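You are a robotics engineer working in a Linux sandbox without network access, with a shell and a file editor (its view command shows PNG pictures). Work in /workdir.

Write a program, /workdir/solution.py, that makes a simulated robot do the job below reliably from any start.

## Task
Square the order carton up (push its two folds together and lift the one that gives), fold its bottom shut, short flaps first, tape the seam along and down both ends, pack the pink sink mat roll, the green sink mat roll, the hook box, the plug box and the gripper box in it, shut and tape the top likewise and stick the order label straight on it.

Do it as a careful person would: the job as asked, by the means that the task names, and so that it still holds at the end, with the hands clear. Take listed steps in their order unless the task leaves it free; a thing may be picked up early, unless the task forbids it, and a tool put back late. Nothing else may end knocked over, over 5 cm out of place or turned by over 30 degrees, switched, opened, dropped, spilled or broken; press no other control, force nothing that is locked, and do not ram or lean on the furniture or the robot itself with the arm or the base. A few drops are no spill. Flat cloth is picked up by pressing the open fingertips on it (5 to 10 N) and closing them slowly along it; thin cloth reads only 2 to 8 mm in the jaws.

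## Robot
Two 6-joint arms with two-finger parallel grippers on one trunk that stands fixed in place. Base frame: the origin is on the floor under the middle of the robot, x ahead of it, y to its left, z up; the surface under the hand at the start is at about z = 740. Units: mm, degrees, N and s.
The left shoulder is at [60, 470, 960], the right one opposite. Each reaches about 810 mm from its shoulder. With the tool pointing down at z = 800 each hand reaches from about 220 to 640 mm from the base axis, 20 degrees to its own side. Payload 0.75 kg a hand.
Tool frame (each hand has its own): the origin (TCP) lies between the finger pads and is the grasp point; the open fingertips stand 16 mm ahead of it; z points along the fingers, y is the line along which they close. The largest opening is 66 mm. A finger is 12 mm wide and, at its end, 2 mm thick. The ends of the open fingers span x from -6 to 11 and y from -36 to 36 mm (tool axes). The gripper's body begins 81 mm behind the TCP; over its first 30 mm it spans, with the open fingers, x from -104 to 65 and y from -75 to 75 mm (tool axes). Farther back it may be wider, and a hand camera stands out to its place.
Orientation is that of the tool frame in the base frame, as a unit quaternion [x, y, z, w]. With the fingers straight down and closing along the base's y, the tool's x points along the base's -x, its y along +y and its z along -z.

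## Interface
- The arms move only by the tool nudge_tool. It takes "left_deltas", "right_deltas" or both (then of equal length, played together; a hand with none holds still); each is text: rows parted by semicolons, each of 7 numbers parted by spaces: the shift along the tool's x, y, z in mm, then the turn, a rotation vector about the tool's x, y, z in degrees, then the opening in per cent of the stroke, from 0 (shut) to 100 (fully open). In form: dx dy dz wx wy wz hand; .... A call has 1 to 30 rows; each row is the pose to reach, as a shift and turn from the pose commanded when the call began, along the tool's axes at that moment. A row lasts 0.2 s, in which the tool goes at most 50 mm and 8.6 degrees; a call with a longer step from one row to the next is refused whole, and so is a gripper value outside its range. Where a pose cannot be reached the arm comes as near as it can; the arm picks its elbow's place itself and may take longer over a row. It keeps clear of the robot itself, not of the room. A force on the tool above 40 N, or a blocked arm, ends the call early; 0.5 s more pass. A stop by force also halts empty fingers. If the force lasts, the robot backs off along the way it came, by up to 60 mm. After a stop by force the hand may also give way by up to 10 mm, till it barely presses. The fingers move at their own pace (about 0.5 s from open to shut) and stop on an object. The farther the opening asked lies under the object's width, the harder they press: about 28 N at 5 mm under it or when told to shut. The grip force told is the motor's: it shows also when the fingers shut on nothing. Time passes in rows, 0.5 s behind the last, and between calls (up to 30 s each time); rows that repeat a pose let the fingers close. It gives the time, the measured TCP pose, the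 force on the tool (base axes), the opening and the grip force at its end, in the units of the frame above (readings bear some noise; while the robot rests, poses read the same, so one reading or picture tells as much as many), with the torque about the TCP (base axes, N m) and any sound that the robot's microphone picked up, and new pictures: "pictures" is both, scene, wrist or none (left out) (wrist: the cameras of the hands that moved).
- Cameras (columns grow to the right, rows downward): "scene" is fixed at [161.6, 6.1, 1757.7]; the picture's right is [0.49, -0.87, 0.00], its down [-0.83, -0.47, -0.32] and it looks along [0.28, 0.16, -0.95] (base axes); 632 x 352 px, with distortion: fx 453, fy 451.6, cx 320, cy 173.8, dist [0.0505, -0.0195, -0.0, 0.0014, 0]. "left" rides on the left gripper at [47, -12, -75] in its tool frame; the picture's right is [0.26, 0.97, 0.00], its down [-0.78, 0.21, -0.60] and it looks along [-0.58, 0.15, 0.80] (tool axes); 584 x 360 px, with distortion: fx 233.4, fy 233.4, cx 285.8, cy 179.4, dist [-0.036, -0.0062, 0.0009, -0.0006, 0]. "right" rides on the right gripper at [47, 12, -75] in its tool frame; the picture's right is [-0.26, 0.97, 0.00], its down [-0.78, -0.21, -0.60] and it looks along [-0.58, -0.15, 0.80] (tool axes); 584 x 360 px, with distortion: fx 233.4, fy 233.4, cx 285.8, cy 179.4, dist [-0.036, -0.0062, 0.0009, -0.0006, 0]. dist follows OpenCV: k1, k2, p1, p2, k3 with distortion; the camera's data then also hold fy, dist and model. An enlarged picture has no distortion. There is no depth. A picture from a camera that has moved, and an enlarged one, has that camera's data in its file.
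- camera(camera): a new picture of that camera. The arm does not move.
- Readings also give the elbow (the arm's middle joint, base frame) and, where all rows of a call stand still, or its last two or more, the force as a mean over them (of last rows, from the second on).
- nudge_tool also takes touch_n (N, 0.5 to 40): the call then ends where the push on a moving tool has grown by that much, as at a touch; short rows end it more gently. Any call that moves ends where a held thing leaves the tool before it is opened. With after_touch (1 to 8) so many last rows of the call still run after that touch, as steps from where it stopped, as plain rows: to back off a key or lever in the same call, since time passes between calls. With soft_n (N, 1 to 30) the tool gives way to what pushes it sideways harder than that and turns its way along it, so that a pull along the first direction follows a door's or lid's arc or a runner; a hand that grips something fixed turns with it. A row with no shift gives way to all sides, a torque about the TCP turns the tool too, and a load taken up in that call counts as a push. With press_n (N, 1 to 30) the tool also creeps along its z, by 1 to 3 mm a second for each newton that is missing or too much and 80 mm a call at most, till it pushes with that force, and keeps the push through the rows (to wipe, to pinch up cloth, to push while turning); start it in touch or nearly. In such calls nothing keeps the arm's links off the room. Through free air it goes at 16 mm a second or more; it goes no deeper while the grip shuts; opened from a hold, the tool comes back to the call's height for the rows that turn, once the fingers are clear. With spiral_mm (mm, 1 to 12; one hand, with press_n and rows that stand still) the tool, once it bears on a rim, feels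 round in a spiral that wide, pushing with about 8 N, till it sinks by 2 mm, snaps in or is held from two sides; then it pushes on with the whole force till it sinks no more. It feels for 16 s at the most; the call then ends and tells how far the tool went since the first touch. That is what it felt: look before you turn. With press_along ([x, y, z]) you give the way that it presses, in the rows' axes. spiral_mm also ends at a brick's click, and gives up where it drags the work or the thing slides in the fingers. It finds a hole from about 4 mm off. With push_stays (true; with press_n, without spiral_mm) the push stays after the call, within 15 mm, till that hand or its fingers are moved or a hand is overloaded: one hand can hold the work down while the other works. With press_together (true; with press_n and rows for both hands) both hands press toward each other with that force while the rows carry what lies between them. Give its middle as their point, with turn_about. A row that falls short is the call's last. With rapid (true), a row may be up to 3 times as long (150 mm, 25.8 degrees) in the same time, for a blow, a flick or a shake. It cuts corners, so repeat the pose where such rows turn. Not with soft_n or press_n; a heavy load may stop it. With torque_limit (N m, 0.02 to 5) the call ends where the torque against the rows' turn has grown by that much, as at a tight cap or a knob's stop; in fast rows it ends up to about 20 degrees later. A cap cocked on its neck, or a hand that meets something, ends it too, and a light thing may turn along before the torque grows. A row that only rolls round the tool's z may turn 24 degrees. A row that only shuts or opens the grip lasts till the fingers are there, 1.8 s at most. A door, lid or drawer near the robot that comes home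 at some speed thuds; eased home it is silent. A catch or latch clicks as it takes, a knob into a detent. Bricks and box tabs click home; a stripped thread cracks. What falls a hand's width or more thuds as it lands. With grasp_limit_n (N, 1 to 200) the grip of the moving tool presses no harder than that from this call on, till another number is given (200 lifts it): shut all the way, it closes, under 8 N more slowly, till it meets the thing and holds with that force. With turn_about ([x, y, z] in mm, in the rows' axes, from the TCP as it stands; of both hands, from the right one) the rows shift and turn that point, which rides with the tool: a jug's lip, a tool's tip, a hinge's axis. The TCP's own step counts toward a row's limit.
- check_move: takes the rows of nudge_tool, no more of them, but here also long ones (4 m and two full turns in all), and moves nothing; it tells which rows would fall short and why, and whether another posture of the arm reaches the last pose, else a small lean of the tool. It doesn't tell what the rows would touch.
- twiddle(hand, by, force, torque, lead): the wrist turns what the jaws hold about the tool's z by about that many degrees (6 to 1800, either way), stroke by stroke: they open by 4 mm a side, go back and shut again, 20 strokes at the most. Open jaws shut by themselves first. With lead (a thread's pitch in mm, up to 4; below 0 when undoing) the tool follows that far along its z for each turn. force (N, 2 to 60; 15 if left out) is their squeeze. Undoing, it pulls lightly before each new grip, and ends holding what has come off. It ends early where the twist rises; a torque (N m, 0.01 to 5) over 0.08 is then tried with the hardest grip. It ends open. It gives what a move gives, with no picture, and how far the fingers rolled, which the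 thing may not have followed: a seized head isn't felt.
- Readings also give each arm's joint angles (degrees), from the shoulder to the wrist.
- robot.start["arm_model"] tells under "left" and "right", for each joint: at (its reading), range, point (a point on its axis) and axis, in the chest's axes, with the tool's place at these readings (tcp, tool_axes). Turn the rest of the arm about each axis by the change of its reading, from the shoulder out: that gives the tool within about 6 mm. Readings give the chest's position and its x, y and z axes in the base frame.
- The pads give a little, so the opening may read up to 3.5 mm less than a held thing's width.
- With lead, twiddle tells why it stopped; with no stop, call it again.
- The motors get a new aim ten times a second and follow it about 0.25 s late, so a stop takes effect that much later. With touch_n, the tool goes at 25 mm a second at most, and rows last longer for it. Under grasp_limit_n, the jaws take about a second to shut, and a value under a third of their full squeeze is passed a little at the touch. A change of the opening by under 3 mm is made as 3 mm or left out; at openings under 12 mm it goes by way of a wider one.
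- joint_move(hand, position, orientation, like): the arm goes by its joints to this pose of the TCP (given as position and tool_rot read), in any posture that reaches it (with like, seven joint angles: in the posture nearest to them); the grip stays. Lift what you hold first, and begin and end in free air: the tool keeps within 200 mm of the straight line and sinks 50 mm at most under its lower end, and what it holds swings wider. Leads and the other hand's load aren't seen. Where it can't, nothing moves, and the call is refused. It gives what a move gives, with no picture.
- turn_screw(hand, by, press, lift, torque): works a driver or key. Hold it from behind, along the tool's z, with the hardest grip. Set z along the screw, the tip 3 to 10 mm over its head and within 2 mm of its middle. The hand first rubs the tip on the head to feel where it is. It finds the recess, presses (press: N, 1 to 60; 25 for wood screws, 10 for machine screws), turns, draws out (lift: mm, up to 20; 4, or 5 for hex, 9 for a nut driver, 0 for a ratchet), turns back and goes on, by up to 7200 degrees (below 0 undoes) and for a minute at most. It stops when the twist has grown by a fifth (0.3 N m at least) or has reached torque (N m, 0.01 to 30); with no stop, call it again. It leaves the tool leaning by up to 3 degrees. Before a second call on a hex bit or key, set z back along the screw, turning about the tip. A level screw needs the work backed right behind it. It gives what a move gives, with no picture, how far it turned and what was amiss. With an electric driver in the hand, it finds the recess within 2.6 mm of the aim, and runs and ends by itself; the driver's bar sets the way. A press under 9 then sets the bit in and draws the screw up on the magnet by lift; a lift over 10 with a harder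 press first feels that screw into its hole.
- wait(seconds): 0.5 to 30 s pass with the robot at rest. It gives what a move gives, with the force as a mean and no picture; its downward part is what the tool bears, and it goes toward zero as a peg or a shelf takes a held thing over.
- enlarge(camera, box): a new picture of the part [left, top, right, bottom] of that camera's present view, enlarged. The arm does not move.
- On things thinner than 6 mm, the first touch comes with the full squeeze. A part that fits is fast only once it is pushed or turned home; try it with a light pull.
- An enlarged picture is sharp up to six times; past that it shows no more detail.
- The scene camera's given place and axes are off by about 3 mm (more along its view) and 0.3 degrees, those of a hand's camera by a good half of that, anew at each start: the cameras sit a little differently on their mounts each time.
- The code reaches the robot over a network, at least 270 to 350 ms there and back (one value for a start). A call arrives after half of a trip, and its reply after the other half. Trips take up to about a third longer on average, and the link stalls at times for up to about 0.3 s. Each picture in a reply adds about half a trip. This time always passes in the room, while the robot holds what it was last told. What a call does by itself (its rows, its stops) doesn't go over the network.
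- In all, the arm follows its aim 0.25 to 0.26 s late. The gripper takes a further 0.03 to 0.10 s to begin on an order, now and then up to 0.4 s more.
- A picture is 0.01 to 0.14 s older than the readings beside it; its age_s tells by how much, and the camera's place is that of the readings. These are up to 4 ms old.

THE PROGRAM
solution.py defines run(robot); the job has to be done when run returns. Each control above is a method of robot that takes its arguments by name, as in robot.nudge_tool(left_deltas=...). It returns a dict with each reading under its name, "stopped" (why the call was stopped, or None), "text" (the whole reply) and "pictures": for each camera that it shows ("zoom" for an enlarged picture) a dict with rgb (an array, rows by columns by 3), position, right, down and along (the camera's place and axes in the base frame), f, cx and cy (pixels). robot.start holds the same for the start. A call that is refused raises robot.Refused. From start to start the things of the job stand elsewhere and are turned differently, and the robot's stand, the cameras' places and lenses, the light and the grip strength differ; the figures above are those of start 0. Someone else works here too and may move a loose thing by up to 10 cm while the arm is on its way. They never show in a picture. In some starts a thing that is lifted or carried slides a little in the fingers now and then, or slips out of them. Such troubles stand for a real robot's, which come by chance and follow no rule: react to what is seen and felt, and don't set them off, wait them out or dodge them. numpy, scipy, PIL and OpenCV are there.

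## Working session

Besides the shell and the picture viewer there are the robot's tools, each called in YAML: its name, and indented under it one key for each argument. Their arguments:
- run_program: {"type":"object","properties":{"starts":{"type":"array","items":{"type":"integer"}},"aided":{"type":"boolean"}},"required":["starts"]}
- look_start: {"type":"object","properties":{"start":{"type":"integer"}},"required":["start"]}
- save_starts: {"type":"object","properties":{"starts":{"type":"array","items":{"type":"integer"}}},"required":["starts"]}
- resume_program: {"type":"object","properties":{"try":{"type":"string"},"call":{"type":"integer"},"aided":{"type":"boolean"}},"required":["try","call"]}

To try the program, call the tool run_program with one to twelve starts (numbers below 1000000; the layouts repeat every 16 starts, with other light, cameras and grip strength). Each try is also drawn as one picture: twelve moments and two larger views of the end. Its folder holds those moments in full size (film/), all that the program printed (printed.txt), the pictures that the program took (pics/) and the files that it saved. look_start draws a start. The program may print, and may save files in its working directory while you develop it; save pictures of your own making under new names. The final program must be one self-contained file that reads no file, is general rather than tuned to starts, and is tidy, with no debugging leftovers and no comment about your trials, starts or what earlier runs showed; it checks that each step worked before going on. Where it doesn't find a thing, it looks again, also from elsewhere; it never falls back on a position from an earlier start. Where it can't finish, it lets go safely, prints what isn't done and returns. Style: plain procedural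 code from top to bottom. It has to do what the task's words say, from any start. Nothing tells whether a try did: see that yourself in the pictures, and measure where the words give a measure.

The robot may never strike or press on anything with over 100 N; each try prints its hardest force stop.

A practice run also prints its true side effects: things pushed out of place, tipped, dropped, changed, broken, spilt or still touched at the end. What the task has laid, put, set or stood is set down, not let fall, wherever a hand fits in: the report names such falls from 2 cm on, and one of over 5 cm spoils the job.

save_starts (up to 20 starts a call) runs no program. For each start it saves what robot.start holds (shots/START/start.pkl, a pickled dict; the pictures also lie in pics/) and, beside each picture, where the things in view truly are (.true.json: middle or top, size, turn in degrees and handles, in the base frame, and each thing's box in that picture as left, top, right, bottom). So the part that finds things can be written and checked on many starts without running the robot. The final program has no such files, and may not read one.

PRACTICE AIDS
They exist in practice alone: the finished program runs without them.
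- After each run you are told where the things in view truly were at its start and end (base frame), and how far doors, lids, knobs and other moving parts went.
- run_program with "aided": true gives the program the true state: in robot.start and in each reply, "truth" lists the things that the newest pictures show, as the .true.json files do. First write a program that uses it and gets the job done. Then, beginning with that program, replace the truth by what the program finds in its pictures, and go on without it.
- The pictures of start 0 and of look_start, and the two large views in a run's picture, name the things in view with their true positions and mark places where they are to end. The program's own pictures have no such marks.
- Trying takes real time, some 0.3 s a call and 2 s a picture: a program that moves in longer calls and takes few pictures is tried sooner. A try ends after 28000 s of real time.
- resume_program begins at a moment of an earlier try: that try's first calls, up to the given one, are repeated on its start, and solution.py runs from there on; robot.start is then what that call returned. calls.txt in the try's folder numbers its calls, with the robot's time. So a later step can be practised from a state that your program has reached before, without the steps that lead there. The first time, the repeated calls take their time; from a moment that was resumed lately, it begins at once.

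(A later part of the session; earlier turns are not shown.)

```bash
cd /workdir; cat dev/core.py dev/see.py
```

```text
import re

import cv2
import numpy as np
from scipy.spatial.transform import Rotation

X, Y, Z = np.eye(3)
HANDS = ('left', 'right')
SIDE = {'left': 1, 'right': -1}
S = {}  # the robot, its latest reply, what each hand was told and what is known of the carton


class Trouble(Exception):
    """A step did not work."""


def require(condition, trouble):
    if not condition:
        raise Trouble(trouble)


# ---------------------------------------------------------------- geometry

def A(*v):
    return np.array(v[0] if len(v) == 1 else v, float)


def norm(v):
    return float(np.linalg.norm(v))


def unit(v):
    return A(v) / norm(v)


def sin(deg):
    return np.sin(np.radians(deg))


def cos(deg):
    return np.cos(np.radians(deg))


def spin(vector):
    return Rotation.from_rotvec(np.radians(vector)).as_matrix()


def turn(axis, deg):
    return spin(unit(axis) * deg)


def rotvec(R):
    return np.degrees(Rotation.from_matrix(R).as_rotvec())


def frame(z, x):
    """Tool axes with the fingers along z and the camera side towards x."""
    z = unit(z)
    x = unit(A(x) - (A(x) @ z) * z)
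    return np.column_stack([x, np.cross(z, x), z])


def between(a, b, t):
    return a[0] + (b[0] - a[0]) * t, a[1] @ spin(rotvec(a[1].T @ b[1]) * t)


def apart(a, b):
    """Shift and turn from pose b to pose a, in base axes."""
    return np.r_[a[0] - b[0], rotvec(a[1] @ b[1].T)]


def shifted(p, d):
    return p[0] + d[:3], spin(d[3:]) @ p[1]


def wrap(deg, period=360):
    return (deg + period / 2) % period - period / 2


def limited(v, most):
    return v * min(1, most / max(norm(v), 1e-9))


# ---------------------------------------------------------------- the arms

# Degrees of sag per metre of lever (elbow, wrist, TCP) and of friction, for each joint.
SAG = A([[0, 0, 0], [3.0, -1.0, 1.0], [0, 3.7, 0.2], [0, 0, 1.5], [0, 0, 2.0], [0, 0, 0]])
SAG_AT_REST = A(0, -0.7, 0.6, 0, 0, 0)
FRICTION = A(0.27, 0.58, 0.52, 0.28, 0.19, 0.37)
YIELD = A(1.1, 0.24, 0.33, 0.75, 1.5, 5.0)  # degrees per N m
UPPER_ARM, FOREARM, WRIST = 305.9, 300.0, 199.7


def reach(hand, p, R):
    """How far the wrist stands from the shoulder."""
    return norm(p - WRIST * R[:, 2] - S['shoulder'][hand])


def arm(hand, p, R):
    """Joint angles, joint axes and points on these axes for a tool pose."""
    shoulder, wrist = S['shoulder'][hand], p - WRIST * R[:, 2]
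    v = wrist - shoulder
    d = min(norm(v), UPPER_ARM + FOREARM - 1)
    waist = np.arctan2(v[1], v[0])
    out, side = A(np.cos(waist), np.sin(waist), 0), A(-np.sin(waist), np.cos(waist), 0)
    upper = np.arctan2(v @ out, v[2]) - np.arccos((UPPER_ARM ** 2 + d * d - FOREARM ** 2) / (2 * UPPER_ARM * d))
    elbow = shoulder + UPPER_ARM * (np.sin(upper) * out + np.cos(upper) * Z)
    fore = unit(wrist - elbow)
    F = np.column_stack([np.cross(side, fore), side, fore])
    M = F.T @ R
    roll, pitch = np.arctan2(M[1, 2], M[0, 2]), np.arccos(np.clip(M[2, 2], -1, 1))
    q = np.degrees([waist, upper, np.arctan2(fore @ out, fore[2]) - upper, roll, pitch, np.arctan2(M[2, 1], -M[2, 0])])
    axes = A(Z, side, side, fore, F @ A(-np.sin(roll), np.cos(roll), 0), R[:, 2])
    return q, axes, A(shoulder, shoulder, elbow, wrist, wrist, wrist)


def tool_at(hand, q):
    upper = turn(Z, q[0]) @ turn(Y, q[1])
    fore = upper @ turn(Y, q[2])
    R = fore @ turn(Z, q[3]) @ turn(Y, q[4]) @ turn(Z, q[5])
    return S['shoulder'][hand] + UPPER_ARM * upper[:, 2] + FOREARM * fore[:, 2] + WRIST * R[:, 2], R


def sway(hand, p, R):
    """The tool's shift and turn for one degree of each joint."""
    _, axes, points = arm(hand, p, R)
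    return np.vstack([np.radians(np.cross(axes, p - points)).T, axes.T])


def lead(hand, p, R, heading):
    """How far the command has to lie off a pose to make up for sag, friction, joint errors and loads."""
    _, axes, points = arm(hand, p, R)
    levers = A([[np.cross(m - o, Z) @ a for m in (points[2], points[3], p)] for a, o in zip(axes, points)])
    dq = (SAG * levers).sum(1) / 1000 + SAG_AT_REST + FRICTION * heading - S['errors'][hand][:6]
    for push, point in S['loads'][hand].values():
        dq -= YIELD * (np.cross(p + R @ point - points, push) * axes).sum(1) / 1000
    return sway(hand, p, R) @ dq


def reading(hand):
    return A(S['reply'][hand + '_position']), Rotation.from_quat(S['reply'][hand + '_tool_rot']).as_matrix()


def pose(hand):
    """Where the tool truly is."""
    read = reading(hand)
    return shifted(read, sway(hand, *read) @ S['errors'][hand][:6])


def force(hand):
    return A(S['reply'][hand + '_force'])


def width(hand):
    return S['reply'][hand + '_gripper_width']


def at(hand, *opening):
    return (*S['aim'][hand], *opening)


def miss(hand):
    return pose(hand)[0] - S['aim'][hand][0]


def begin(robot):
    S.update(robot=robot, reply=robot.start, heard=[])
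    S['shoulder'] = {h: A(robot.start['chest position']) + A(robot.start['arm_model'][h]['point'][1]) for h in HANDS}
    S['errors'] = {'scene': np.zeros(6), 'left': np.zeros(12), 'right': np.zeros(12)}
    S['lens'] = robot.start['pictures']['scene']
    S['aim'] = {h: pose(h) for h in HANDS}
    S['told'] = {h: reading(h) for h in HANDS}
    S['opening'] = {h: 100 for h in HANDS}
    S['loads'] = {h: {} for h in HANDS}
    for key in ('heading', 'trim', 'push'):
        S[key] = {h: np.zeros(6) for h in HANDS}


def reachable(hand, p, R, near):
    """Joint angles for the pose, on from the ones given, that keep clear of the joints' stops."""
    q = near + wrap(arm(hand, p, R)[0] - near)
    return np.clip(q, (-170, -100, 12, -166, 0, -170), (170, 68.5, 174, 166, 123, 170))


def strain(hand, p, R):
    """A measure of how awkward a pose is for the arm."""
    q = arm(hand, p, R)[0]
    over = A(q[1] - 64, abs(q[3]) - 70, 25 - q[4], abs(q[5]) - 155, reach(hand, p, R) - 580)
    return np.maximum(over, 0).sum() + abs(q[5]) / 40


def curve(hand, a, b):
    """The way from pose a to pose b; the wrist rolls the long way round where its stop is in the way."""
    rolls = np.unwrap([arm(hand, *between(a, b, t))[0][5] for t in np.linspace(0, 1, 9)], period=360)
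    extra = wrap(rolls[-1]) - rolls[-1]
    return lambda t: (between(a, b, t)[0], between(a, b, t)[1] @ turn(Z, extra * t))


def path_rows(ways, step, deg):
    """Cut the hands' ways into rows; all hands pass their waypoints together."""
    rows = {h: [] for h in ways}
    last, opening = {h: S['aim'][h] for h in ways}, dict(S['opening'])
    for k in range(max(map(len, ways.values()))):
        goal = {h: way[min(k, len(way) - 1)] for h, way in ways.items()}
        curves = {h: curve(h, last[h], goal[h]) for h in ways}
        gaps = [10 * apart(c(0.1), c(0)) for c in curves.values()]
        count = int(max(1, *[np.ceil(max(norm(g[:3]) / step, norm(g[3:]) / deg) - 1e-6) for g in gaps]))
        for h in ways:
            opening[h] = goal[h][2] if len(goal[h]) > 2 else opening[h]
            rows[h] += [(*curves[h]((i + 1) / count), opening[h]) for i in range(count)]
        last = goal
    return rows


def send(rows, options):
    """Send commanded poses, 30 rows a call. Tells why the arms stopped, if they did."""
    fine = {h: [] for h in rows}
    last = {h: S['told'][h] for h in rows}
    for k in range(len(next(iter(rows.values())))):
        gaps = [apart(rows[h][k], last[h]) for h in rows]
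        count = int(max(1, *[np.ceil(max(norm(g[:3]) / 48, norm(g[3:]) / 8.4)) for g in gaps]))
        for h in rows:
            fine[h] += [(*between(last[h], rows[h][k], (i + 1) / count), rows[h][k][2]) for i in range(count)]
            last[h] = rows[h][k]
    for first in range(0, len(next(iter(fine.values()))), 30):
        call = dict(options)
        for h in rows:
            p0, R0 = S['told'][h]
            part = fine[h][first:first + 30]
            call[h + '_deltas'] = ';'.join(' '.join('%.3f' % v for v in (*(R0.T @ (p - p0)), *rotvec(R0.T @ R), g))
                                           for p, R, g in part)
            S['told'][h], S['opening'][h] = part[-1][:2], part[-1][2]
        S['reply'] = S['robot'].nudge_tool(**call)
        S['heard'] += re.findall(r'\b(rip|snap|thud)\b', S['reply']['text'])
        if S['reply']['stopped'] or 'out of reach' in S['reply']['text']:
            return S['reply']['stopped'] or 'out of reach'
    return None


def move(step=30, deg=7, hold=0, give=None, fix=0, free=None, options={}, **ways):
    """Take the hands through their waypoints (position, axes[, opening]).

    In free air (give=None) the error left at the end trims the following commands, and is
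    corrected up to `fix` times. In touch, at most `give` mm of it are added as a push.
    """
    rows, told = path_rows(ways, step, deg), {h: [] for h in ways}
    for h in ways:
        if give is None:
            S['push'][h] = np.zeros(6)
        before, joints = arm(h, *pose(h))[0], arm(h, *S['told'][h])[0]
        for p, R, g in rows[h]:
            if reach(h, p, R) > 594:
                print('REACH', h, round(reach(h, p, R)))
            q = arm(h, p, R)[0]
            S['heading'][h] = np.clip(S['heading'][h] + wrap(q - before) / 0.15, -1, 1)
            before = q
            command = shifted((p, R), lead(h, p, R, S['heading'][h]) + S['trim'][h] + S['push'][h])
            joints = reachable(h, *command, joints)
            told[h].append((*tool_at(h, joints), g))
        told[h] += told[h][-1:] * hold
        S['aim'][h] = rows[h][-1][:2]
    stopped = send(told, options)
    for h in ways:
        error = apart(S['aim'][h], pose(h))
        if stopped:
            print('STOP', stopped)
            S['aim'][h], S['told'][h] = pose(h), reading(h)
            if not S['reply']['stopped']:
                S['told'][h] = shifted(pose(h), lead(h, *pose(h), S['heading'][h]))
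            S['push'][h], S['trim'][h] = np.zeros(6), np.zeros(6)
        elif give is None:
            if norm(error[:3]) > 15:
                print('MISS', h, np.round(error), np.round(force(h)), S['reply']['text'][:200])
            S['trim'][h] = S['trim'][h] + np.r_[limited(error[:3], 8), limited(error[3:], 2)]
        else:
            if free is not None:
                error[:3] -= (error[:3] @ free) * free
            push = S['push'][h] + error
            S['push'][h] = np.r_[limited(push[:3], give), limited(push[3:], give / 8)]
    off = [h for h in ways if norm(miss(h)) > 2]
    if fix and off and not stopped:
        return move(give=give, fix=fix - 1, free=free, **{h: [at(h)] for h in off})
    return not stopped


def go(hand, *way, **how):
    return move(**{hand: way}, **how)


def swing(hand, goal):
    """Waypoints to a pose along which all joints turn evenly, but the tool does not dip."""
    a, b = arm(hand, *S['aim'][hand])[0], arm(hand, *goal[:2])[0]
    count = int(norm(b - a) // 7) + 2
    way = [(*tool_at(hand, q), *goal[2:]) for q in np.linspace(a, b, count)]
    return [up(w, max(0, z - w[0][2])) for w, z in zip(way, np.linspace(way[0][0][2], way[-1][0][2], count))][1:]


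def grip(hand, opening, **options):
    send({hand: [(*S['told'][hand], opening)] * 2}, options)


def bear(hand, push=(0, 0, 0), point=(0, 0, 0)):
    """Have the following moves stand up to this force on the tool."""
    S['loads'][hand]['touch'] = A(push), A(point)


def wait(seconds):
    S['reply'] = S['robot'].wait(seconds=seconds)


def up(w, dz):
    return (w[0] + dz * Z, *w[1:])


def back(w, d):
    return (w[0] - d * w[1][:, 2], *w[1:])


def tip(point, R, *opening):
    """The pose that has the middle between the fingertips at this point."""
    return (A(point) - 16 * R[:, 2], R, *opening)


# ---------------------------------------------------------------- seeing

def project(cam, points):
    d = A(points) - cam['position']
    depth = np.maximum(d @ cam['along'], 1)
    x, y = d @ cam['right'] / depth, d @ cam['down'] / depth
    k1, k2, p1, p2, k3 = cam.get('dist', [0] * 5)
    r2 = np.minimum(x * x + y * y, 4)
    s = 1 + r2 * (k1 + r2 * (k2 + r2 * k3))
    x, y = x * s + 2 * p1 * x * y + p2 * (r2 + 2 * x * x), y * s + p1 * (r2 + 2 * y * y) + 2 * p2 * x * y
    return np.stack([cam['cx'] + cam['f'] * x, cam['cy'] + cam.get('fy', cam['f']) * y], -1)


def rays(cam, pixels):
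    K = A([[cam['f'], 0, cam['cx']], [0, cam.get('fy', cam['f']), cam['cy']], [0, 0, 1]])
    xy = cv2.undistortPoints(A(pixels).reshape(-1, 1, 2), K, A(cam.get('dist', [0] * 5))).reshape(-1, 2)
    return xy[:, :1] * cam['right'] + xy[:, 1:] * cam['down'] + cam['along']


def at_height(cam, pixels, z):
    d = rays(cam, pixels)
    return cam['position'] + d * ((z - cam['position'][2]) / d[:, 2])[:, None]


def moved(cam, d, about):
    R = spin(d[3:])
    return {**cam, 'position': about + d[:3] + R @ (cam['position'] - about),
            **{k: R @ cam[k] for k in ('right', 'down', 'along')}}


def righted(cam, errors):
    """A picture with its camera's true place, given the errors of its mount and of its arm's joints."""
    if cam['name'] == 'scene':
        return moved(cam, errors['scene'], cam['position'])
    (p, R), e = cam['tool'], errors[cam['name']]
    return moved(moved(cam, np.r_[R @ e[6:9], R @ e[9:]], cam['position']), cam['sway'] @ e[:6], p)


def solid(centre, axes, *size):
    return A(centre), axes, A(size) / 2


def robot_solids():
    """The arms as blocks, a little too large: they hide what lies behind them."""
    out = []
    for h in HANDS:
        p, R = pose(h)
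        _, _, joints = arm(h, p, R)
        for z, length, wide, thick in ((7, 22, 34, 14), (-15, 22, 48, 25), (-50, 48, 64, 36)):
            out += [solid(p + R @ A(1, s * (width(h) + thick - 4) / 2, z), R, wide, thick, length) for s in (-1, 1)]
        out += [solid(p + R @ A(0, 0, -90), R, 64, 168, 40), solid(p + R @ A(-20, 0, -112), R, 190, 64, 72),
                solid(p + R @ A(0, 0, -170), R, 96, 96, 140)]
        out += [solid((a + b) / 2, frame(b - a, np.cross(b - a, Z)), 100, 90, norm(b - a) + 70)
                for a, b in (joints[1:3], joints[2:4])]
    return out


def picture(name, point=None, radius=None):
    """A picture from a camera; the scene camera's may be enlarged to show that far round a point."""
    if point is None:
        cam = S['robot'].camera(camera=name)['pictures'][name]
    else:
        lens = S['lens']
        rows, columns = lens['rgb'].shape[:2]
        half = np.minimum(lens['f'] * radius / norm(point - lens['position']), rows / 2) * A(columns / rows, 1)
        middle = np.clip(project(lens, point), half, A(columns, rows) - half)
        box = np.r_[middle - half, middle + half].round().astype(int).tolist()
        cam = S['robot'].enlarge(camera=name, box=box)['pictures']['zoom']
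    cam = {**cam, 'name': name, 'hiding': robot_solids(), **{k: A(cam[k]) for k in ('position', 'right', 'down', 'along')}}
    if name in HANDS:
        cam.update(tool=reading(name), sway=sway(name, *reading(name)))
    return cam


def view(name, *where):
    """A picture with its camera's true place, in even colours."""
    cam = righted(picture(name, *where), S['errors'])
    return {**cam, 'rgb': (cam['rgb'] * S['gains'][name]).astype(np.float32)}


def first_hit(cam, pixels, solids):
    """For each pixel, the number of the solid that shows there, or -1."""
    d = rays(cam, pixels)
    nearest, which = np.full(len(d), np.inf), np.full(len(d), -1)
    for k, (centre, axes, half) in enumerate(solids):
        origin, way = (cam['position'] - centre) @ axes, d @ axes + 1e-12
        a, b = (-half - origin) / way, (half - origin) / way
        enters = np.minimum(a, b).max(1)
        hit = (enters < np.maximum(a, b).min(1)) & (enters > 0) & (enters < nearest)
        nearest[hit], which[hit] = enters[hit], k
    return which


def edge_points(solids, spacing):
    """Points along the edges: their solid's number, place and direction in its axes."""
    out = []
    for k, (_, _, half) in enumerate(solids):
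        for i in np.flatnonzero(half > 3):
            count = int(max(2, 2 * half[i] // spacing))
            out += [(k, *(half * np.roll([(2 * t + 1) / count - 1, a, b], i)), *np.eye(3)[i])
                    for t in range(count) for a in (-1, 1) for b in (-1, 1)]
    out = A(out)
    return out[:, 0].astype(int), out[:, 1:4], out[:, 4:]


def placed(solids, which, local):
    centres, axes = A([s[0] for s in solids]), A([s[1] for s in solids])
    return centres[which] + np.einsum('nij,nj->ni', axes[which], local)


def outline(cam, solids, points):
    """The edge points that lie on the outline in this picture, with their pixels and outward normals."""
    which, local, along = points
    pixels = project(cam, placed(solids, which, local))
    tangent = project(cam, placed(solids, which, local + along)) - pixels
    normal = tangent[:, ::-1] * A(1, -1) / (np.linalg.norm(tangent, axis=1, keepdims=True) + 1e-9)
    a, b = (first_hit(cam, pixels + s * normal, solids + cam['hiding']) for s in (-0.3, 0.3))
    normal[a < 0] *= -1
    good = ((a < 0) != (b < 0)) & (np.maximum(a, b) < len(solids))
    good &= ((pixels > 4) & (pixels < A(cam['rgb'].shape[1::-1]) - 5)).all(1)
    return np.flatnonzero(good), pixels[good], normal[good]


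def sample(image, pixels):
    pixels = pixels.astype(np.float32)
    return cv2.remap(image, pixels[..., 0], pixels[..., 1], cv2.INTER_LINEAR, borderMode=cv2.BORDER_REPLICATE)


def find_edges(rgb, tinted, pixels, normal, span):
    """How far along each normal the thing's colour ends, and whether it clearly does."""
    steps = np.arange(-span - 4, span + 5)
    line = pixels[:, None] + steps[:, None] * normal[:, None]
    mask, colours = sample(tinted, line), sample(rgb, line)
    drop = (mask[:, :-6] + mask[:, 1:-5] - mask[:, 5:-1] - mask[:, 6:]) / 2
    change = np.linalg.norm(colours[:, 2:] - colours[:, :-2], axis=2)
    score = np.where(drop > 0.45, change[:, 2:-2], 0) * np.exp(-(steps[3:-3] / span) ** 2)
    best, rows = score[:, 1:-1].argmax(1) + 3, np.arange(len(pixels))
    before, peak, after = (change[rows, best + k] for k in (-1, 0, 1))
    shift = np.clip(0.5 * (after - before) / np.maximum(2 * peak - before - after, 1e-6), -1, 1)
    return steps[best + 1] + shift, score[rows, best - 2] > 0


def fit(model, guess, spread, tint, spans=(30, 20, 10, 5, 3), spacing=12):
    """Fit model(x) = (solids, pictures) to the outlines in the pictures.

    Gives x and, for each picture, how many outline points were found in place and how many should show.
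    """
    x, spread = A(guess), A(spread)
    solids, cams = model(x)
    points = edge_points(solids, spacing)
    images = [(cam['rgb'].astype(np.float32), tint(cam['rgb']).astype(np.float32)) for cam in cams]
    for span in spans:
        solids, cams = model(x)
        marks = []
        for cam, image in zip(cams, images):
            chosen, pixels, normal = outline(cam, solids, points)
            offset, clear = find_edges(*image, pixels, normal, span) if len(chosen) else (np.zeros(0), np.zeros(0, bool))
            marks.append((chosen[clear], (pixels + offset[:, None] * normal)[clear], normal[clear], len(chosen)))

        def gaps(x):
            solids, cams = model(x)
            P = placed(solids, *points[:2])
            return [((project(cam, P[k]) - edge) * normal).sum(1) for cam, (k, edge, normal, _) in zip(cams, marks)]

        r = np.concatenate(gaps(x))
        J = np.column_stack([(np.concatenate(gaps(x + 0.01 * d)) - r) / 0.01 for d in np.diag(spread)])
        step = np.zeros(len(x))
        for scale in np.geomspace(span, span / 5, 8):
            weight = 1 / (1 + ((r + J @ step) / scale) ** 2) ** 2 / (span / 2) ** 2
            step = -np.linalg.solve(J.T * weight @ J + np.eye(len(x)), J.T * weight @ r + (x - guess) / spread)
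        x = x + step * spread
    return x, A([((abs(g) < 2).sum(), m[3]) for g, m in zip(gaps(x), marks)])


def tinted(hue, within, least, most=1.01, bright=0.1):
    """A test for pixels of about this hue whose saturation lies between two bounds."""
    def test(rgb):
        smooth = cv2.GaussianBlur(rgb.astype(np.float32) / 255, (0, 0), 0.6)
        h, s, v = cv2.split(cv2.cvtColor(smooth, cv2.COLOR_RGB2HSV))
        return (abs(wrap(h - hue)) <= within) & (s >= least) & (s < most) & (v > bright)
    return test


CARDBOARD = tinted(30, 13, 0.27, 0.75)


def blobs(cam, tint, z):
    """Patches of a colour as rectangles at height z: (centre, long side, short side, yaw), largest first."""
    mask = cv2.morphologyEx(tint(cam['rgb']).astype(np.uint8), cv2.MORPH_OPEN, np.ones((3, 3)))
    out = []
    for rim in cv2.findContours(mask, cv2.RETR_EXTERNAL, cv2.CHAIN_APPROX_SIMPLE)[0]:
        centre, (a, b), yaw = cv2.minAreaRect(at_height(cam, rim, z)[:, :2].astype(np.float32))
        out.append((A(*centre, z), max(a, b), min(a, b), wrap(yaw + 90 * (a < b), 180)))
    return sorted(out, key=lambda blob: -blob[1] * blob[2])
```

```bash
cd /workdir; cat dev/carton.py dev/calib.py dev/things.py dev/main.py dev/aid.py dev/off.py
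```

```text
# ---------------------------------------------------------------- the carton

TABLE = 740
LENGTH, WIDTH, FLAP, BOARD = 240, 170, 86, 3.6
LONG_HINGE, SHORT_HINGE = 50.5, 46.5  # from the middle of the walls
FLAT = 2  # the angle between the walls of the flat carton


def carton_solids(centre, axes, shear, ahead, behind):
    """The carton's panels. The axes run along the long walls, across them and through the tube.

    ahead and behind give the flaps' angles at the tube's two ends (0: in line with the wall,
    90: shut), in the order: short walls at -e and +e, long walls at +t and -t.
    """
    e, t, a = axes.T
    s = cos(shear) * e + sin(shear) * t
    out = []
    for k, (middle, along, length, hinge) in enumerate((
            (-LENGTH / 2 * e, -s, WIDTH, SHORT_HINGE), (LENGTH / 2 * e, s, WIDTH, SHORT_HINGE),
            (WIDTH / 2 * s, -e, LENGTH, LONG_HINGE), (-WIDTH / 2 * s, e, LENGTH, LONG_HINGE))):
        outward = np.cross(along, a)
        middle = centre + middle + BOARD / 2 * outward
        out.append(solid(middle, frame(a, along), length + 1, BOARD, 2 * hinge))
        for end, angle in ((a, ahead[k]), (-a, behind[k])):
            d = cos(angle) * end - sin(angle) * outward
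            out.append(solid(middle + hinge * end + FLAP / 2 * d, frame(d, along), length - 6, BOARD, FLAP))
    return out


def lying(x, y, yaw, shear):
    """The carton on a long wall, its bottom flaps towards the robot."""
    centre = A(x, y, TABLE + BOARD + WIDTH / 2 * sin(shear))
    return carton_solids(centre, turn(Z, yaw) @ frame(-X, -Y), shear, [0] * 4, [0] * 4)


def standing(x, y, yaw, shear, *flaps):
    """The carton with an open end up: on its other end's flaps or, once that is shut, on that."""
    lower = 90 if S['upright'] else 0
    return carton_solids(A(x, y, hinge_height() - SHORT_HINGE), turn(Z, yaw), shear, flaps, [lower] * 4)


def hinge_height():
    return TABLE + (BOARD / 2 if S['upright'] else FLAP) + LONG_HINGE + SHORT_HINGE


def measure(model, guess, spread, hands=()):
    """Fit a model of the carton to new pictures; the hands' cameras help where the scene camera is not enough."""
    cams = [view('scene', A(*guess[:2], 830), 250)] + [view(h) for h in hands]
    for least in (0.5, 0.35):
        x, found = fit(lambda x: (model(*x), cams), guess, spread, CARDBOARD, spans=(40, 30, 20, 10, 5, 3))
        LOOK(model, guess, spread, cams, x, found)
        if found[:, 0].sum() > max(25, least * found[:, 1].sum()):
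            S['carton'], S['panels'] = x, model(*x)
            return x
        cams = [view('scene', A(*x[:2], 830), 300)] + [view(h) for h in HANDS]
    raise Trouble('the carton is not as expected')


def place():
    """The middle between the standing carton's short hinges, and the directions of its long and short walls."""
    x, y, yaw, shear = S['carton'][:4]
    return A(x, y, hinge_height()), turn(Z, yaw) @ X, turn(Z, yaw + shear) @ X


def look(flaps, hands=()):
    measure(standing, np.r_[S['carton'][:4], flaps], (15, 15, 5, 0.3 if S['upright'] else 6) + (10,) * 4, hands)
    return place()


def spot():
    """Where the carton stands to be shut: x, y and yaw."""
    return A(410, -10, -2) if S['upright'] else A(398, -10, 0)


# ---------------------------------------------------------------- calibration

DOWN = frame(-Z, -X)
PARK = {'left': (A(250, 450, 1120), DOWN, 100), 'right': (A(250, -500, 1120), DOWN, 100)}
WORK = A(430, 20, 780)

# Postures of the left arm from which its camera sees the flat carton; the right arm mirrors them.
VIEWS = A([[10, 22, 112, -100, 58, -103], [-35, 47, 53, -38, 60, -100], [-78, 36, 66, 30, 68, -57],
           [-42, 19, 96, 0, 65, 8], [-65, 3, 122, 70, 44, 74], [-9, 48, 50, -23, 101, 121]])


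def park(*hands):
    move(step=45, deg=8, **{h: [up(at(h), max(0, 1000 - at(h)[0][2]))] for h in hands})
    move(step=45, deg=8, **{h: swing(h, PARK[h]) for h in hands})


def survey():
    shots = [picture('scene', WORK, 230)]
    for h in HANDS:
        for q in VIEWS * A(SIDE[h], 1, 1, SIDE[h], 1, SIDE[h]):
            go(h, *swing(h, tool_at(h, q)), step=45, deg=8, hold=2)
            shots.append(picture(h))
        park(h)
    return shots + [picture('scene', WORK, 230)]


def calibrate():
    """Find the errors of the joints' readings and of the cameras' mounts from views of the flat carton."""
    def errors(x):
        return {'scene': x[3:9], 'left': x[9:21], 'right': x[21:]}

    def model(x):
        return lying(*x[:3], FLAT), [righted(cam, errors(x)) for cam in shots]

    spread = np.r_[15, 15, 4, 4, 4, 6, [0.3] * 3, 2 * ([1] * 3 + [2.5] * 3 + [2] * 3 + [0.17] * 3)]
    park(*HANDS)
    for _ in range(3):
        shots = survey()
        for centre, _, _, yaw in blobs(shots[0], CARDBOARD, TABLE + 10)[:1]:
            guess = np.r_[centre[:2], wrap(yaw + 90, 180), np.zeros(30)]
            x, found = fit(model, guess, spread, CARDBOARD, spans=(45, 35, 25, 15, 8, 4, 3, 3))
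            T('calib', f1(x), i0(100 * found[:, 0] / (found[:, 1] + 1e-9)))
            if (found[:, 0] >= 0.5 * found[:, 1]).all():
                S['errors'], S['carton'], S['gains'] = errors(x), np.r_[x[:3], FLAT], {}
                S['aim'], S['trim'] = {h: pose(h) for h in HANDS}, {h: np.zeros(6) for h in HANDS}
                for name in S['errors']:
                    board = np.vstack([cam['rgb'][CARDBOARD(cam['rgb'])] for cam in shots if cam['name'] == name])
                    S['gains'][name] = A(157, 120, 80) / np.median(board, 0)
                return
    raise Trouble('the flat carton was not found')


# ---------------------------------------------------------------- the goods, the tape gun and the label

WHITE = tinted(0, 180, 0, 0.3, bright=0.7)
GUN_HUB, GUN_HANDLE = A(-105.5, 60, 27), A(-233, 33, 0)  # from the roller, as the gun lies

# For each thing: a colour, and the size and middle height of what shows in it (of the gun, its hub).
THINGS = {
    'pink sink mat roll': (tinted(-7, 19, 0.18, 0.62), A(200, 37.5, 37.5), 20),
    'green sink mat roll': (tinted(122, 25, 0.18), A(200, 37.5, 37.5), 20),
    'hook box': (tinted(172, 20, 0.1), A(80, 45, 35), 17.5),
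    'plug box': (tinted(47, 10, 0.3), A(50, 50, 35), 17.5),
    'gripper box': (tinted(30, 80, 0, 0.3, bright=0.36), A(70, 40, 30), 15),
    'tape gun': (tinted(3, 11, 0.4), A(71, 71, 1), 56),
    'label': (WHITE, A(114, 76, 1), 74.5),
}


def drum(centre, axes, diameter, length):
    """A cylinder along the third axis, as a prism of six blocks."""
    return [solid(centre, axes @ turn(Z, a), diameter * 0.99, diameter * 0.265, length) for a in range(0, 180, 30)]


def shape(name, x, y, yaw):
    _, size, height = THINGS[name]
    centre, axes = A(x, y, TABLE + height), turn(Z, yaw)
    if name == 'tape gun':
        return drum(centre, axes, *size[1:]) + [solid(centre + axes @ (GUN_HANDLE - GUN_HUB), axes, 128, 22, 28)]
    if 'roll' in name:
        return drum(centre, axes @ frame(X, Z), size[1], size[0])
    return [solid(centre, axes, *size)]


def candidates(name, cam):
    """Where this picture has patches of the thing's colour and about its size, the likeliest first."""
    tint, size, height = THINGS[name]
    out = []
    for centre, long, short, yaw in blobs(cam, tint, TABLE + height):
        extra = A(long, short) - size[:2]
        if (extra > -0.6 * size[:2]).all() and (extra < 12 + 1.2 * size[2]).all() and 220 < centre[0] < 800 and abs(centre[1]) < 560:
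            out.append((norm(extra - 0.25 * size[2]), A(*centre[:2], yaw)))
    return [place for _, place in sorted(out, key=lambda c: c[0])[:3]]


def recognise(name, cam, guess, turns=(0,)):
    """The thing's place (x, y, yaw), if its outline fits the picture near the guess."""
    cam = {**cam, 'hiding': cam['hiding'] + S['panels']}
    fits = [fit(lambda x: (shape(name, *x), [cam]), guess + A(0, 0, more), (15, 15, 15), THINGS[name][0],
                spans=(25, 15, 8, 4, 3), spacing=6) for more in turns]
    place, ((found, shown),) = max(fits, key=lambda f: f[1][0, 0])
    T('recognise', name, cam['name'], f1(place), found, shown, SEEN(name, cam, guess, turns))
    return place if found > max(15, 0.65 * shown) else None


def search(name, cam):
    turns = range(0, 360, 20) if name == 'tape gun' else range(0, 180, 30) if 'box' in name else (0,)
    for guess in candidates(name, cam):
        close = view('scene', A(*guess[:2], TABLE + 30), 200 if name == 'tape gun' else 120) if cam['name'] == 'scene' else cam
        place = recognise(name, close, guess, turns)
        if place is not None:
            return place
    return None


def find(name, hand):
    """Look for a thing with the scene camera and, failing that, with a hand's camera from several places."""
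    place, side = search(name, view('scene')), SIDE[hand]
    for x, y, heading in ((420, 300, -80), (290, 300, 0), (440, 200, 60), (500, 330, 0), (350, 330, -110)):
        if place is None:
            go(hand, up(at(hand), max(0, 990 - at(hand)[0][2])))
            go(hand, *swing(hand, (A(x, side * y, 990), turn(Z, side * heading) @ DOWN)), hold=2)
            place = search(name, view(hand))
    require(place is not None, f'the {name} was not found')
    return place


def hover(name, hand, over, camera=None):
    """Bring the hand down to over(place, rise), looking at the thing on the way; begin anew if it has moved."""
    place = find(name, hand)
    for _ in range(5):
        for rise in (120, 45):
            go(hand, *swing(hand, over(place, rise)), step=40, fix=1)
            seen = recognise(name, view(camera, A(*place[:2], TABLE + 50), 120) if camera else view(hand), place)
            T('note', 'hover', rise, WHERE(name))
            if seen is None or norm(seen - place) > 12:
                break
            place = seen
        else:
            return place
        go(hand, over(place, 120))
        place = search(name, view(camera or hand))
        if place is None:
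            park(hand)
            place = find(name, hand)
    raise Trouble(f'the {name} could not be made out from close by')


# ---------------------------------------------------------------- the job

def seal():
    spread()
    ck('s1' if S['upright'] else 's0')
    shut_short()
    hold_short()
    shut_long()
    ck('c1' if S['upright'] else 'c0')
    tape()
    ck('t1' if S['upright'] else 't0')


def let_go():
    """Open the fingers and lift both hands clear."""
    for h in HANDS:
        S['loads'][h].clear()
        grip(h, 100, grasp_limit_n=200)
        park(h)


def job(first=0):
    steps = [('calibrate', calibrate), ('square the carton up', square_up), ('stand it up', stand_up), ('shut and tape the bottom', seal),
             ('turn it over', turn_over), ('pack the goods', pack), ('shut and tape the top', seal), ('stick the label on', stick_label)]
    for k, (name, step) in enumerate(steps):
        if k < first:
            continue
        try:
            step()
            ck(str(k + 1))
        except Trouble as trouble:
            print(f'Stopped, as {trouble}. Not done: ' + '; '.join(name for name, _ in steps[k:]) + '.')
            snap((420, 0, 830), 330); hcam('left'); hcam('right')
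            return
    print('ALL DONE')

import pickle,base64,zlib
_log=open('log.txt','w')
def print(*a): _log.write(' '.join(map(str,a)).replace(', ',',')+'\n'); _log.flush()
def f1(v): return np.round(A(v),1).tolist()
def i0(v): return np.round(v).astype(int).tolist()
class Proxy:
    def __init__(s,r): s.r=r; s.truth=r.start.get('truth',[]); s.fresh=False
    def __getattr__(s,k):
        f=getattr(s.r,k)
        if k in('start','Refused'): return f
        def call(**a):
            o=f(**a); s.fresh=bool(o.get('truth'))
            if s.fresh: s.truth=o['truth']
            if k=='nudge_tool':
                x=[l for l in o['text'].split('\n') if l.strip() and not l.startswith(('left_','right_','time_s','chest','truth','done','ran all','right joints','left joints','stops so'))]
                if x: print('   >>',' | '.join(x)[:200])
            return o
        return call
def ck(name):
    wait(0.5)
    d={k:v for k,v in S.items() if k not in('robot','reply')}; d['time']=S['reply']['time_s']
    d['lens']={**d['lens'],'rgb':np.zeros(d['lens']['rgb'].shape,np.uint8)}
    pickle.dump(d,open(f'ck_{name}.pkl','wb'))
def resume(robot):
    S.update(pickle.loads(zlib.decompress(base64.b64decode(CK)))); S['robot']=Proxy(robot); S['reply']=robot.start; S.setdefault('heard',[])
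def snap(P=(420,0,830),w=230): return picture('scene',A(P),w)
def hcam(h): return picture(h)
def hzoom(h,P,w):
    p0,R=pose(h); s=SIDE[h]
    c=project(dict(position=p0+R@A(47,-12*s,-75),right=R@unit([0.26*s,0.97,0]),down=R@unit([-.78,.21*s,-.6]),along=R@unit([-.58,.15*s,.8]),f=233.4,cx=285.8,cy=179.4),P)
    try: return S['robot'].enlarge(camera=h,box=[int(max(0,c[0]-w)),int(max(0,c[1]-w*.6)),int(min(584,c[0]+w)),int(min(360,c[1]+w*.6))])['pictures']['zoom']
    except S['robot'].Refused as e: print(e)
def truth(): return {t['name'].replace('order carton ',''):t for t in S['robot'].truth}
def short(k): return {'left bottom flap':'LB','right bottom flap':'RB','front bottom flap':'FB','back bottom flap':'BB','left top flap':'LT','right top flap':'RT','front top flap':'FT','back top flap':'BT','left wall':'sh','right wall':'sh'}.get(k)
def told():
    Tt=truth()
    s=' '.join(f"{k}={v:.0f}" for k,v in sorted({short(k):t['now'] for k,t in Tt.items() if short(k) and 'now' in t}.items()) if abs(v)>2.5)
    if 'back wall' in Tt and 'sh=' not in s: s+=f" sh={180-Tt['back wall']['now']:.0f}"
    if 'inside' in Tt: s+=f" in{i0(Tt['inside']['top'])},{Tt['inside']['yaw']:.0f}"
    return s
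def T(tag,*more,pic=False,hands=HANDS):
    if tag in('calib','recognise','lay out','note'): return print(tag,*more)
    if pic: snap()
    s=' '.join(map(str,(tag,*more)))+f" t={S['reply'].get('time_s'):.0f}"
    for h in ([hands] if isinstance(hands,str) else hands):
        s+=f" |{h[0]} p{i0(pose(h)[0])} m{i0(miss(h))} u{i0(S['push'][h][:3])} F{i0(force(h))} w{width(h):.0f}"
    print(s,'|| '+told() if S['robot'].fresh else '')
_looks=[]
def LOOK(model,guess,spread,cams,x,found):
    print('  look',model.__name__,i0(guess),'->',f1(x[:4]),i0(x[4:]),i0(found),'||',told())
    _looks.append(dict(model=model.__name__,upright=S.get('upright'),guess=A(guess),spread=spread,x=x,truth=S['robot'].truth,cams=[{**c,'rgb':np.clip(c['rgb'],0,255).astype(np.uint8)} for c in cams]))
    pickle.dump(_looks,open('looks.pkl','wb'))
def flaps(*a): pass
def TWIST(): return 'tz%.2f/%.2f q4=%d'%(rotvec(reading('right')[1].T@S['told']['right'][1])[2]/5,A(S['reply']['right_wrist_torque'])@reading('right')[1][:,2],S['reply']['right_joint angles'][4])
_guns=[]
def PEEK(): print('peek',GUN([view('scene',roller()+S['aim']['right'][1][:,0]*90,150),view('left'),view('right')]))
def GUN(cams=None):
    if cams: _guns.append(([{**c,'rgb':np.clip(c['rgb'],0,255).astype(np.uint8)} for c in cams],pose('right'),truth(),S['seat'].copy(),S['panels'])); pickle.dump(_guns,open('gun.pkl','wb'))
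    g=truth().get('red tape gun'); p,R=pose('right')
    if not g: return 'nogun'
    return f"handle{f1(R.T@(A(g['handles'][0])-p))} centre{f1(R.T@(A(g['centre'])-p))}"
def WHERE(name):
    return [i0(t['centre']) for t in S['robot'].truth if t['name'][-8:]==name[-8:]]
def LB(): return [(i0(x['centre']),round(x['yaw']+90,1),x.get('tilt'),i0(x['foot_top_z'])) for x in S['robot'].truth if x['name']=='order label']
_walls=[]
def WALL(cam,edge,t):
    y,z=np.meshgrid(np.arange(-70,70,.7),np.arange(10,-110,-.7))
    im=sample(cam['rgb'],project(cam,edge+y[...,None]*t+z[...,None]*Z)); im=np.clip(im*(170/np.percentile(im,90)),0,255).astype(np.uint8)
    for k in range(0,110,20): cv2.line(im,(0,int((10+k)/.7)),(10,int((10+k)/.7)),(255,0,0))
    _walls.append(im); cv2.imwrite('walls.png',np.hstack(_walls)[...,::-1])
def RL():
    Tt=truth(); g=Tt.get('red tape gun'); c=Tt.get('inside')
    if not g or not c: return ''
    yaw=wrap(c['yaw'],180); M=turn(Z,yaw); cen,h=A(g['centre']),A(g['handles'][0])
    R=pose('right')[1]; d=unit(cen-h); n=R@gun_in_hand(S['seat'])[1][:,2]; n=unit(n-(n@d)*d)
    u=turn(n,-np.degrees(np.arctan2(18,88.5)))@d; v=np.cross(n,u)
    r=cen+141.5*u-51*v; top=hinge_height()+6
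    return 'true',i0(M.T@(r-A(*c['top'][:2],top))),'low',g['foot_top_z'][0]-top,'n',f1(M.T@n*57.3)[::2]
_seen=[]
def SEEN(name,cam,guess,turns):
    _seen.append((name,{**cam,'rgb':cv2.imencode('.jpg',np.clip(cam['rgb']/S['gains'][cam['name']],0,255).astype(np.uint8),[1,97])[1]},guess,turns,S['gains'][cam['name']],S['robot'].truth)); pickle.dump(_seen,open('seen.pkl','wb')); return ''
import pickle,sys,os,glob,json,time
os.chdir('/tmp')
for f in ('core','see','carton'): exec(compile(open(f'/workdir/dev/{f}.py').read(),f,'exec'))
np.set_printoptions(precision=2,suppress=True,linewidth=200)
S['shoulder']={h:A(60,470*SIDE[h],960) for h in HANDS}
S['errors']={'scene':np.zeros(6),'left':np.zeros(12),'right':np.zeros(12)}
def fake(**p):
    r=S.setdefault('reply',{})
    for h,v in p.items(): r.update({h+'_position':v[0],h+'_tool_rot':Rotation.from_matrix(v[1]).as_quat(),h+'_gripper_width':66})
def draw(cam,solids,sc=1,col=(0,255,0),im=None):
    if im is None: im=cv2.resize(cam['rgb'],None,fx=sc,fy=sc,interpolation=cv2.INTER_CUBIC)
    for u in outline(cam,solids,edge_points(solids,8))[1]: cv2.circle(im,tuple(int(v) for v in ((u+.5)*sc-.5)*16),12,col,-1,cv2.LINE_AA,4)
    return im
def show(ims,cols=3,name='m'):
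    H=max(i.shape[0] for i in ims); W=max(i.shape[1] for i in ims); out=np.zeros((H*-(-len(ims)//cols),W*cols,3),np.uint8)
    for k,i in enumerate(ims): out[k//cols*H:k//cols*H+i.shape[0],k%cols*W:k%cols*W+i.shape[1]]=i
    cv2.imwrite(f'/workdir/pics/{name}.png',out[...,::-1])
for f in ('calib','things','open_up','close','tape','pack','label'): exec(compile(open(f'/workdir/dev/{f}.py').read(),f,'exec'))
def T(*a,**k): pass
def state(run,ck='1'):
    S.update(pickle.load(open(f'/workdir/runs/{run}/ck_{ck}.pkl','rb')))
def load(run,file,width=66):
    j=json.load(open(f'/workdir/runs/{run}/pics/{file}.json')); name=file.split('_')[1].replace('zoom','scene')
    cam={**j,'name':name,'rgb':cv2.imread(f'/workdir/runs/{run}/pics/{file}.png')[...,::-1],**{k:A(j[k]) for k in ('position','right','down','along')}}
    fake(**{h:PARK[h] for h in HANDS})
    if name in HANDS:
        s=SIDE[name]; M=A([unit([0.26*s,0.97,0]),unit([-.78,.21*s,-.6]),unit([-.58,.15*s,.8])])
        R=Rotation.from_matrix(A([cam['right'],cam['down'],cam['along']]).T@M).as_matrix(); p=cam['position']-R@A(47,-12*s,-75)
        fake(**{name:(p,R)}); S['reply'][name+'_gripper_width']=width; cam.update(tool=(p,R),sway=sway(name,p,R))
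    cam['hiding']=robot_solids(); cam=righted(cam,S['errors'])
    return {**cam,'rgb':(cam['rgb']*S['gains'][name]).astype(np.float32)}
def u8(cam): return {**cam,'rgb':np.clip(cam['rgb'],0,255).astype(np.uint8)}
```

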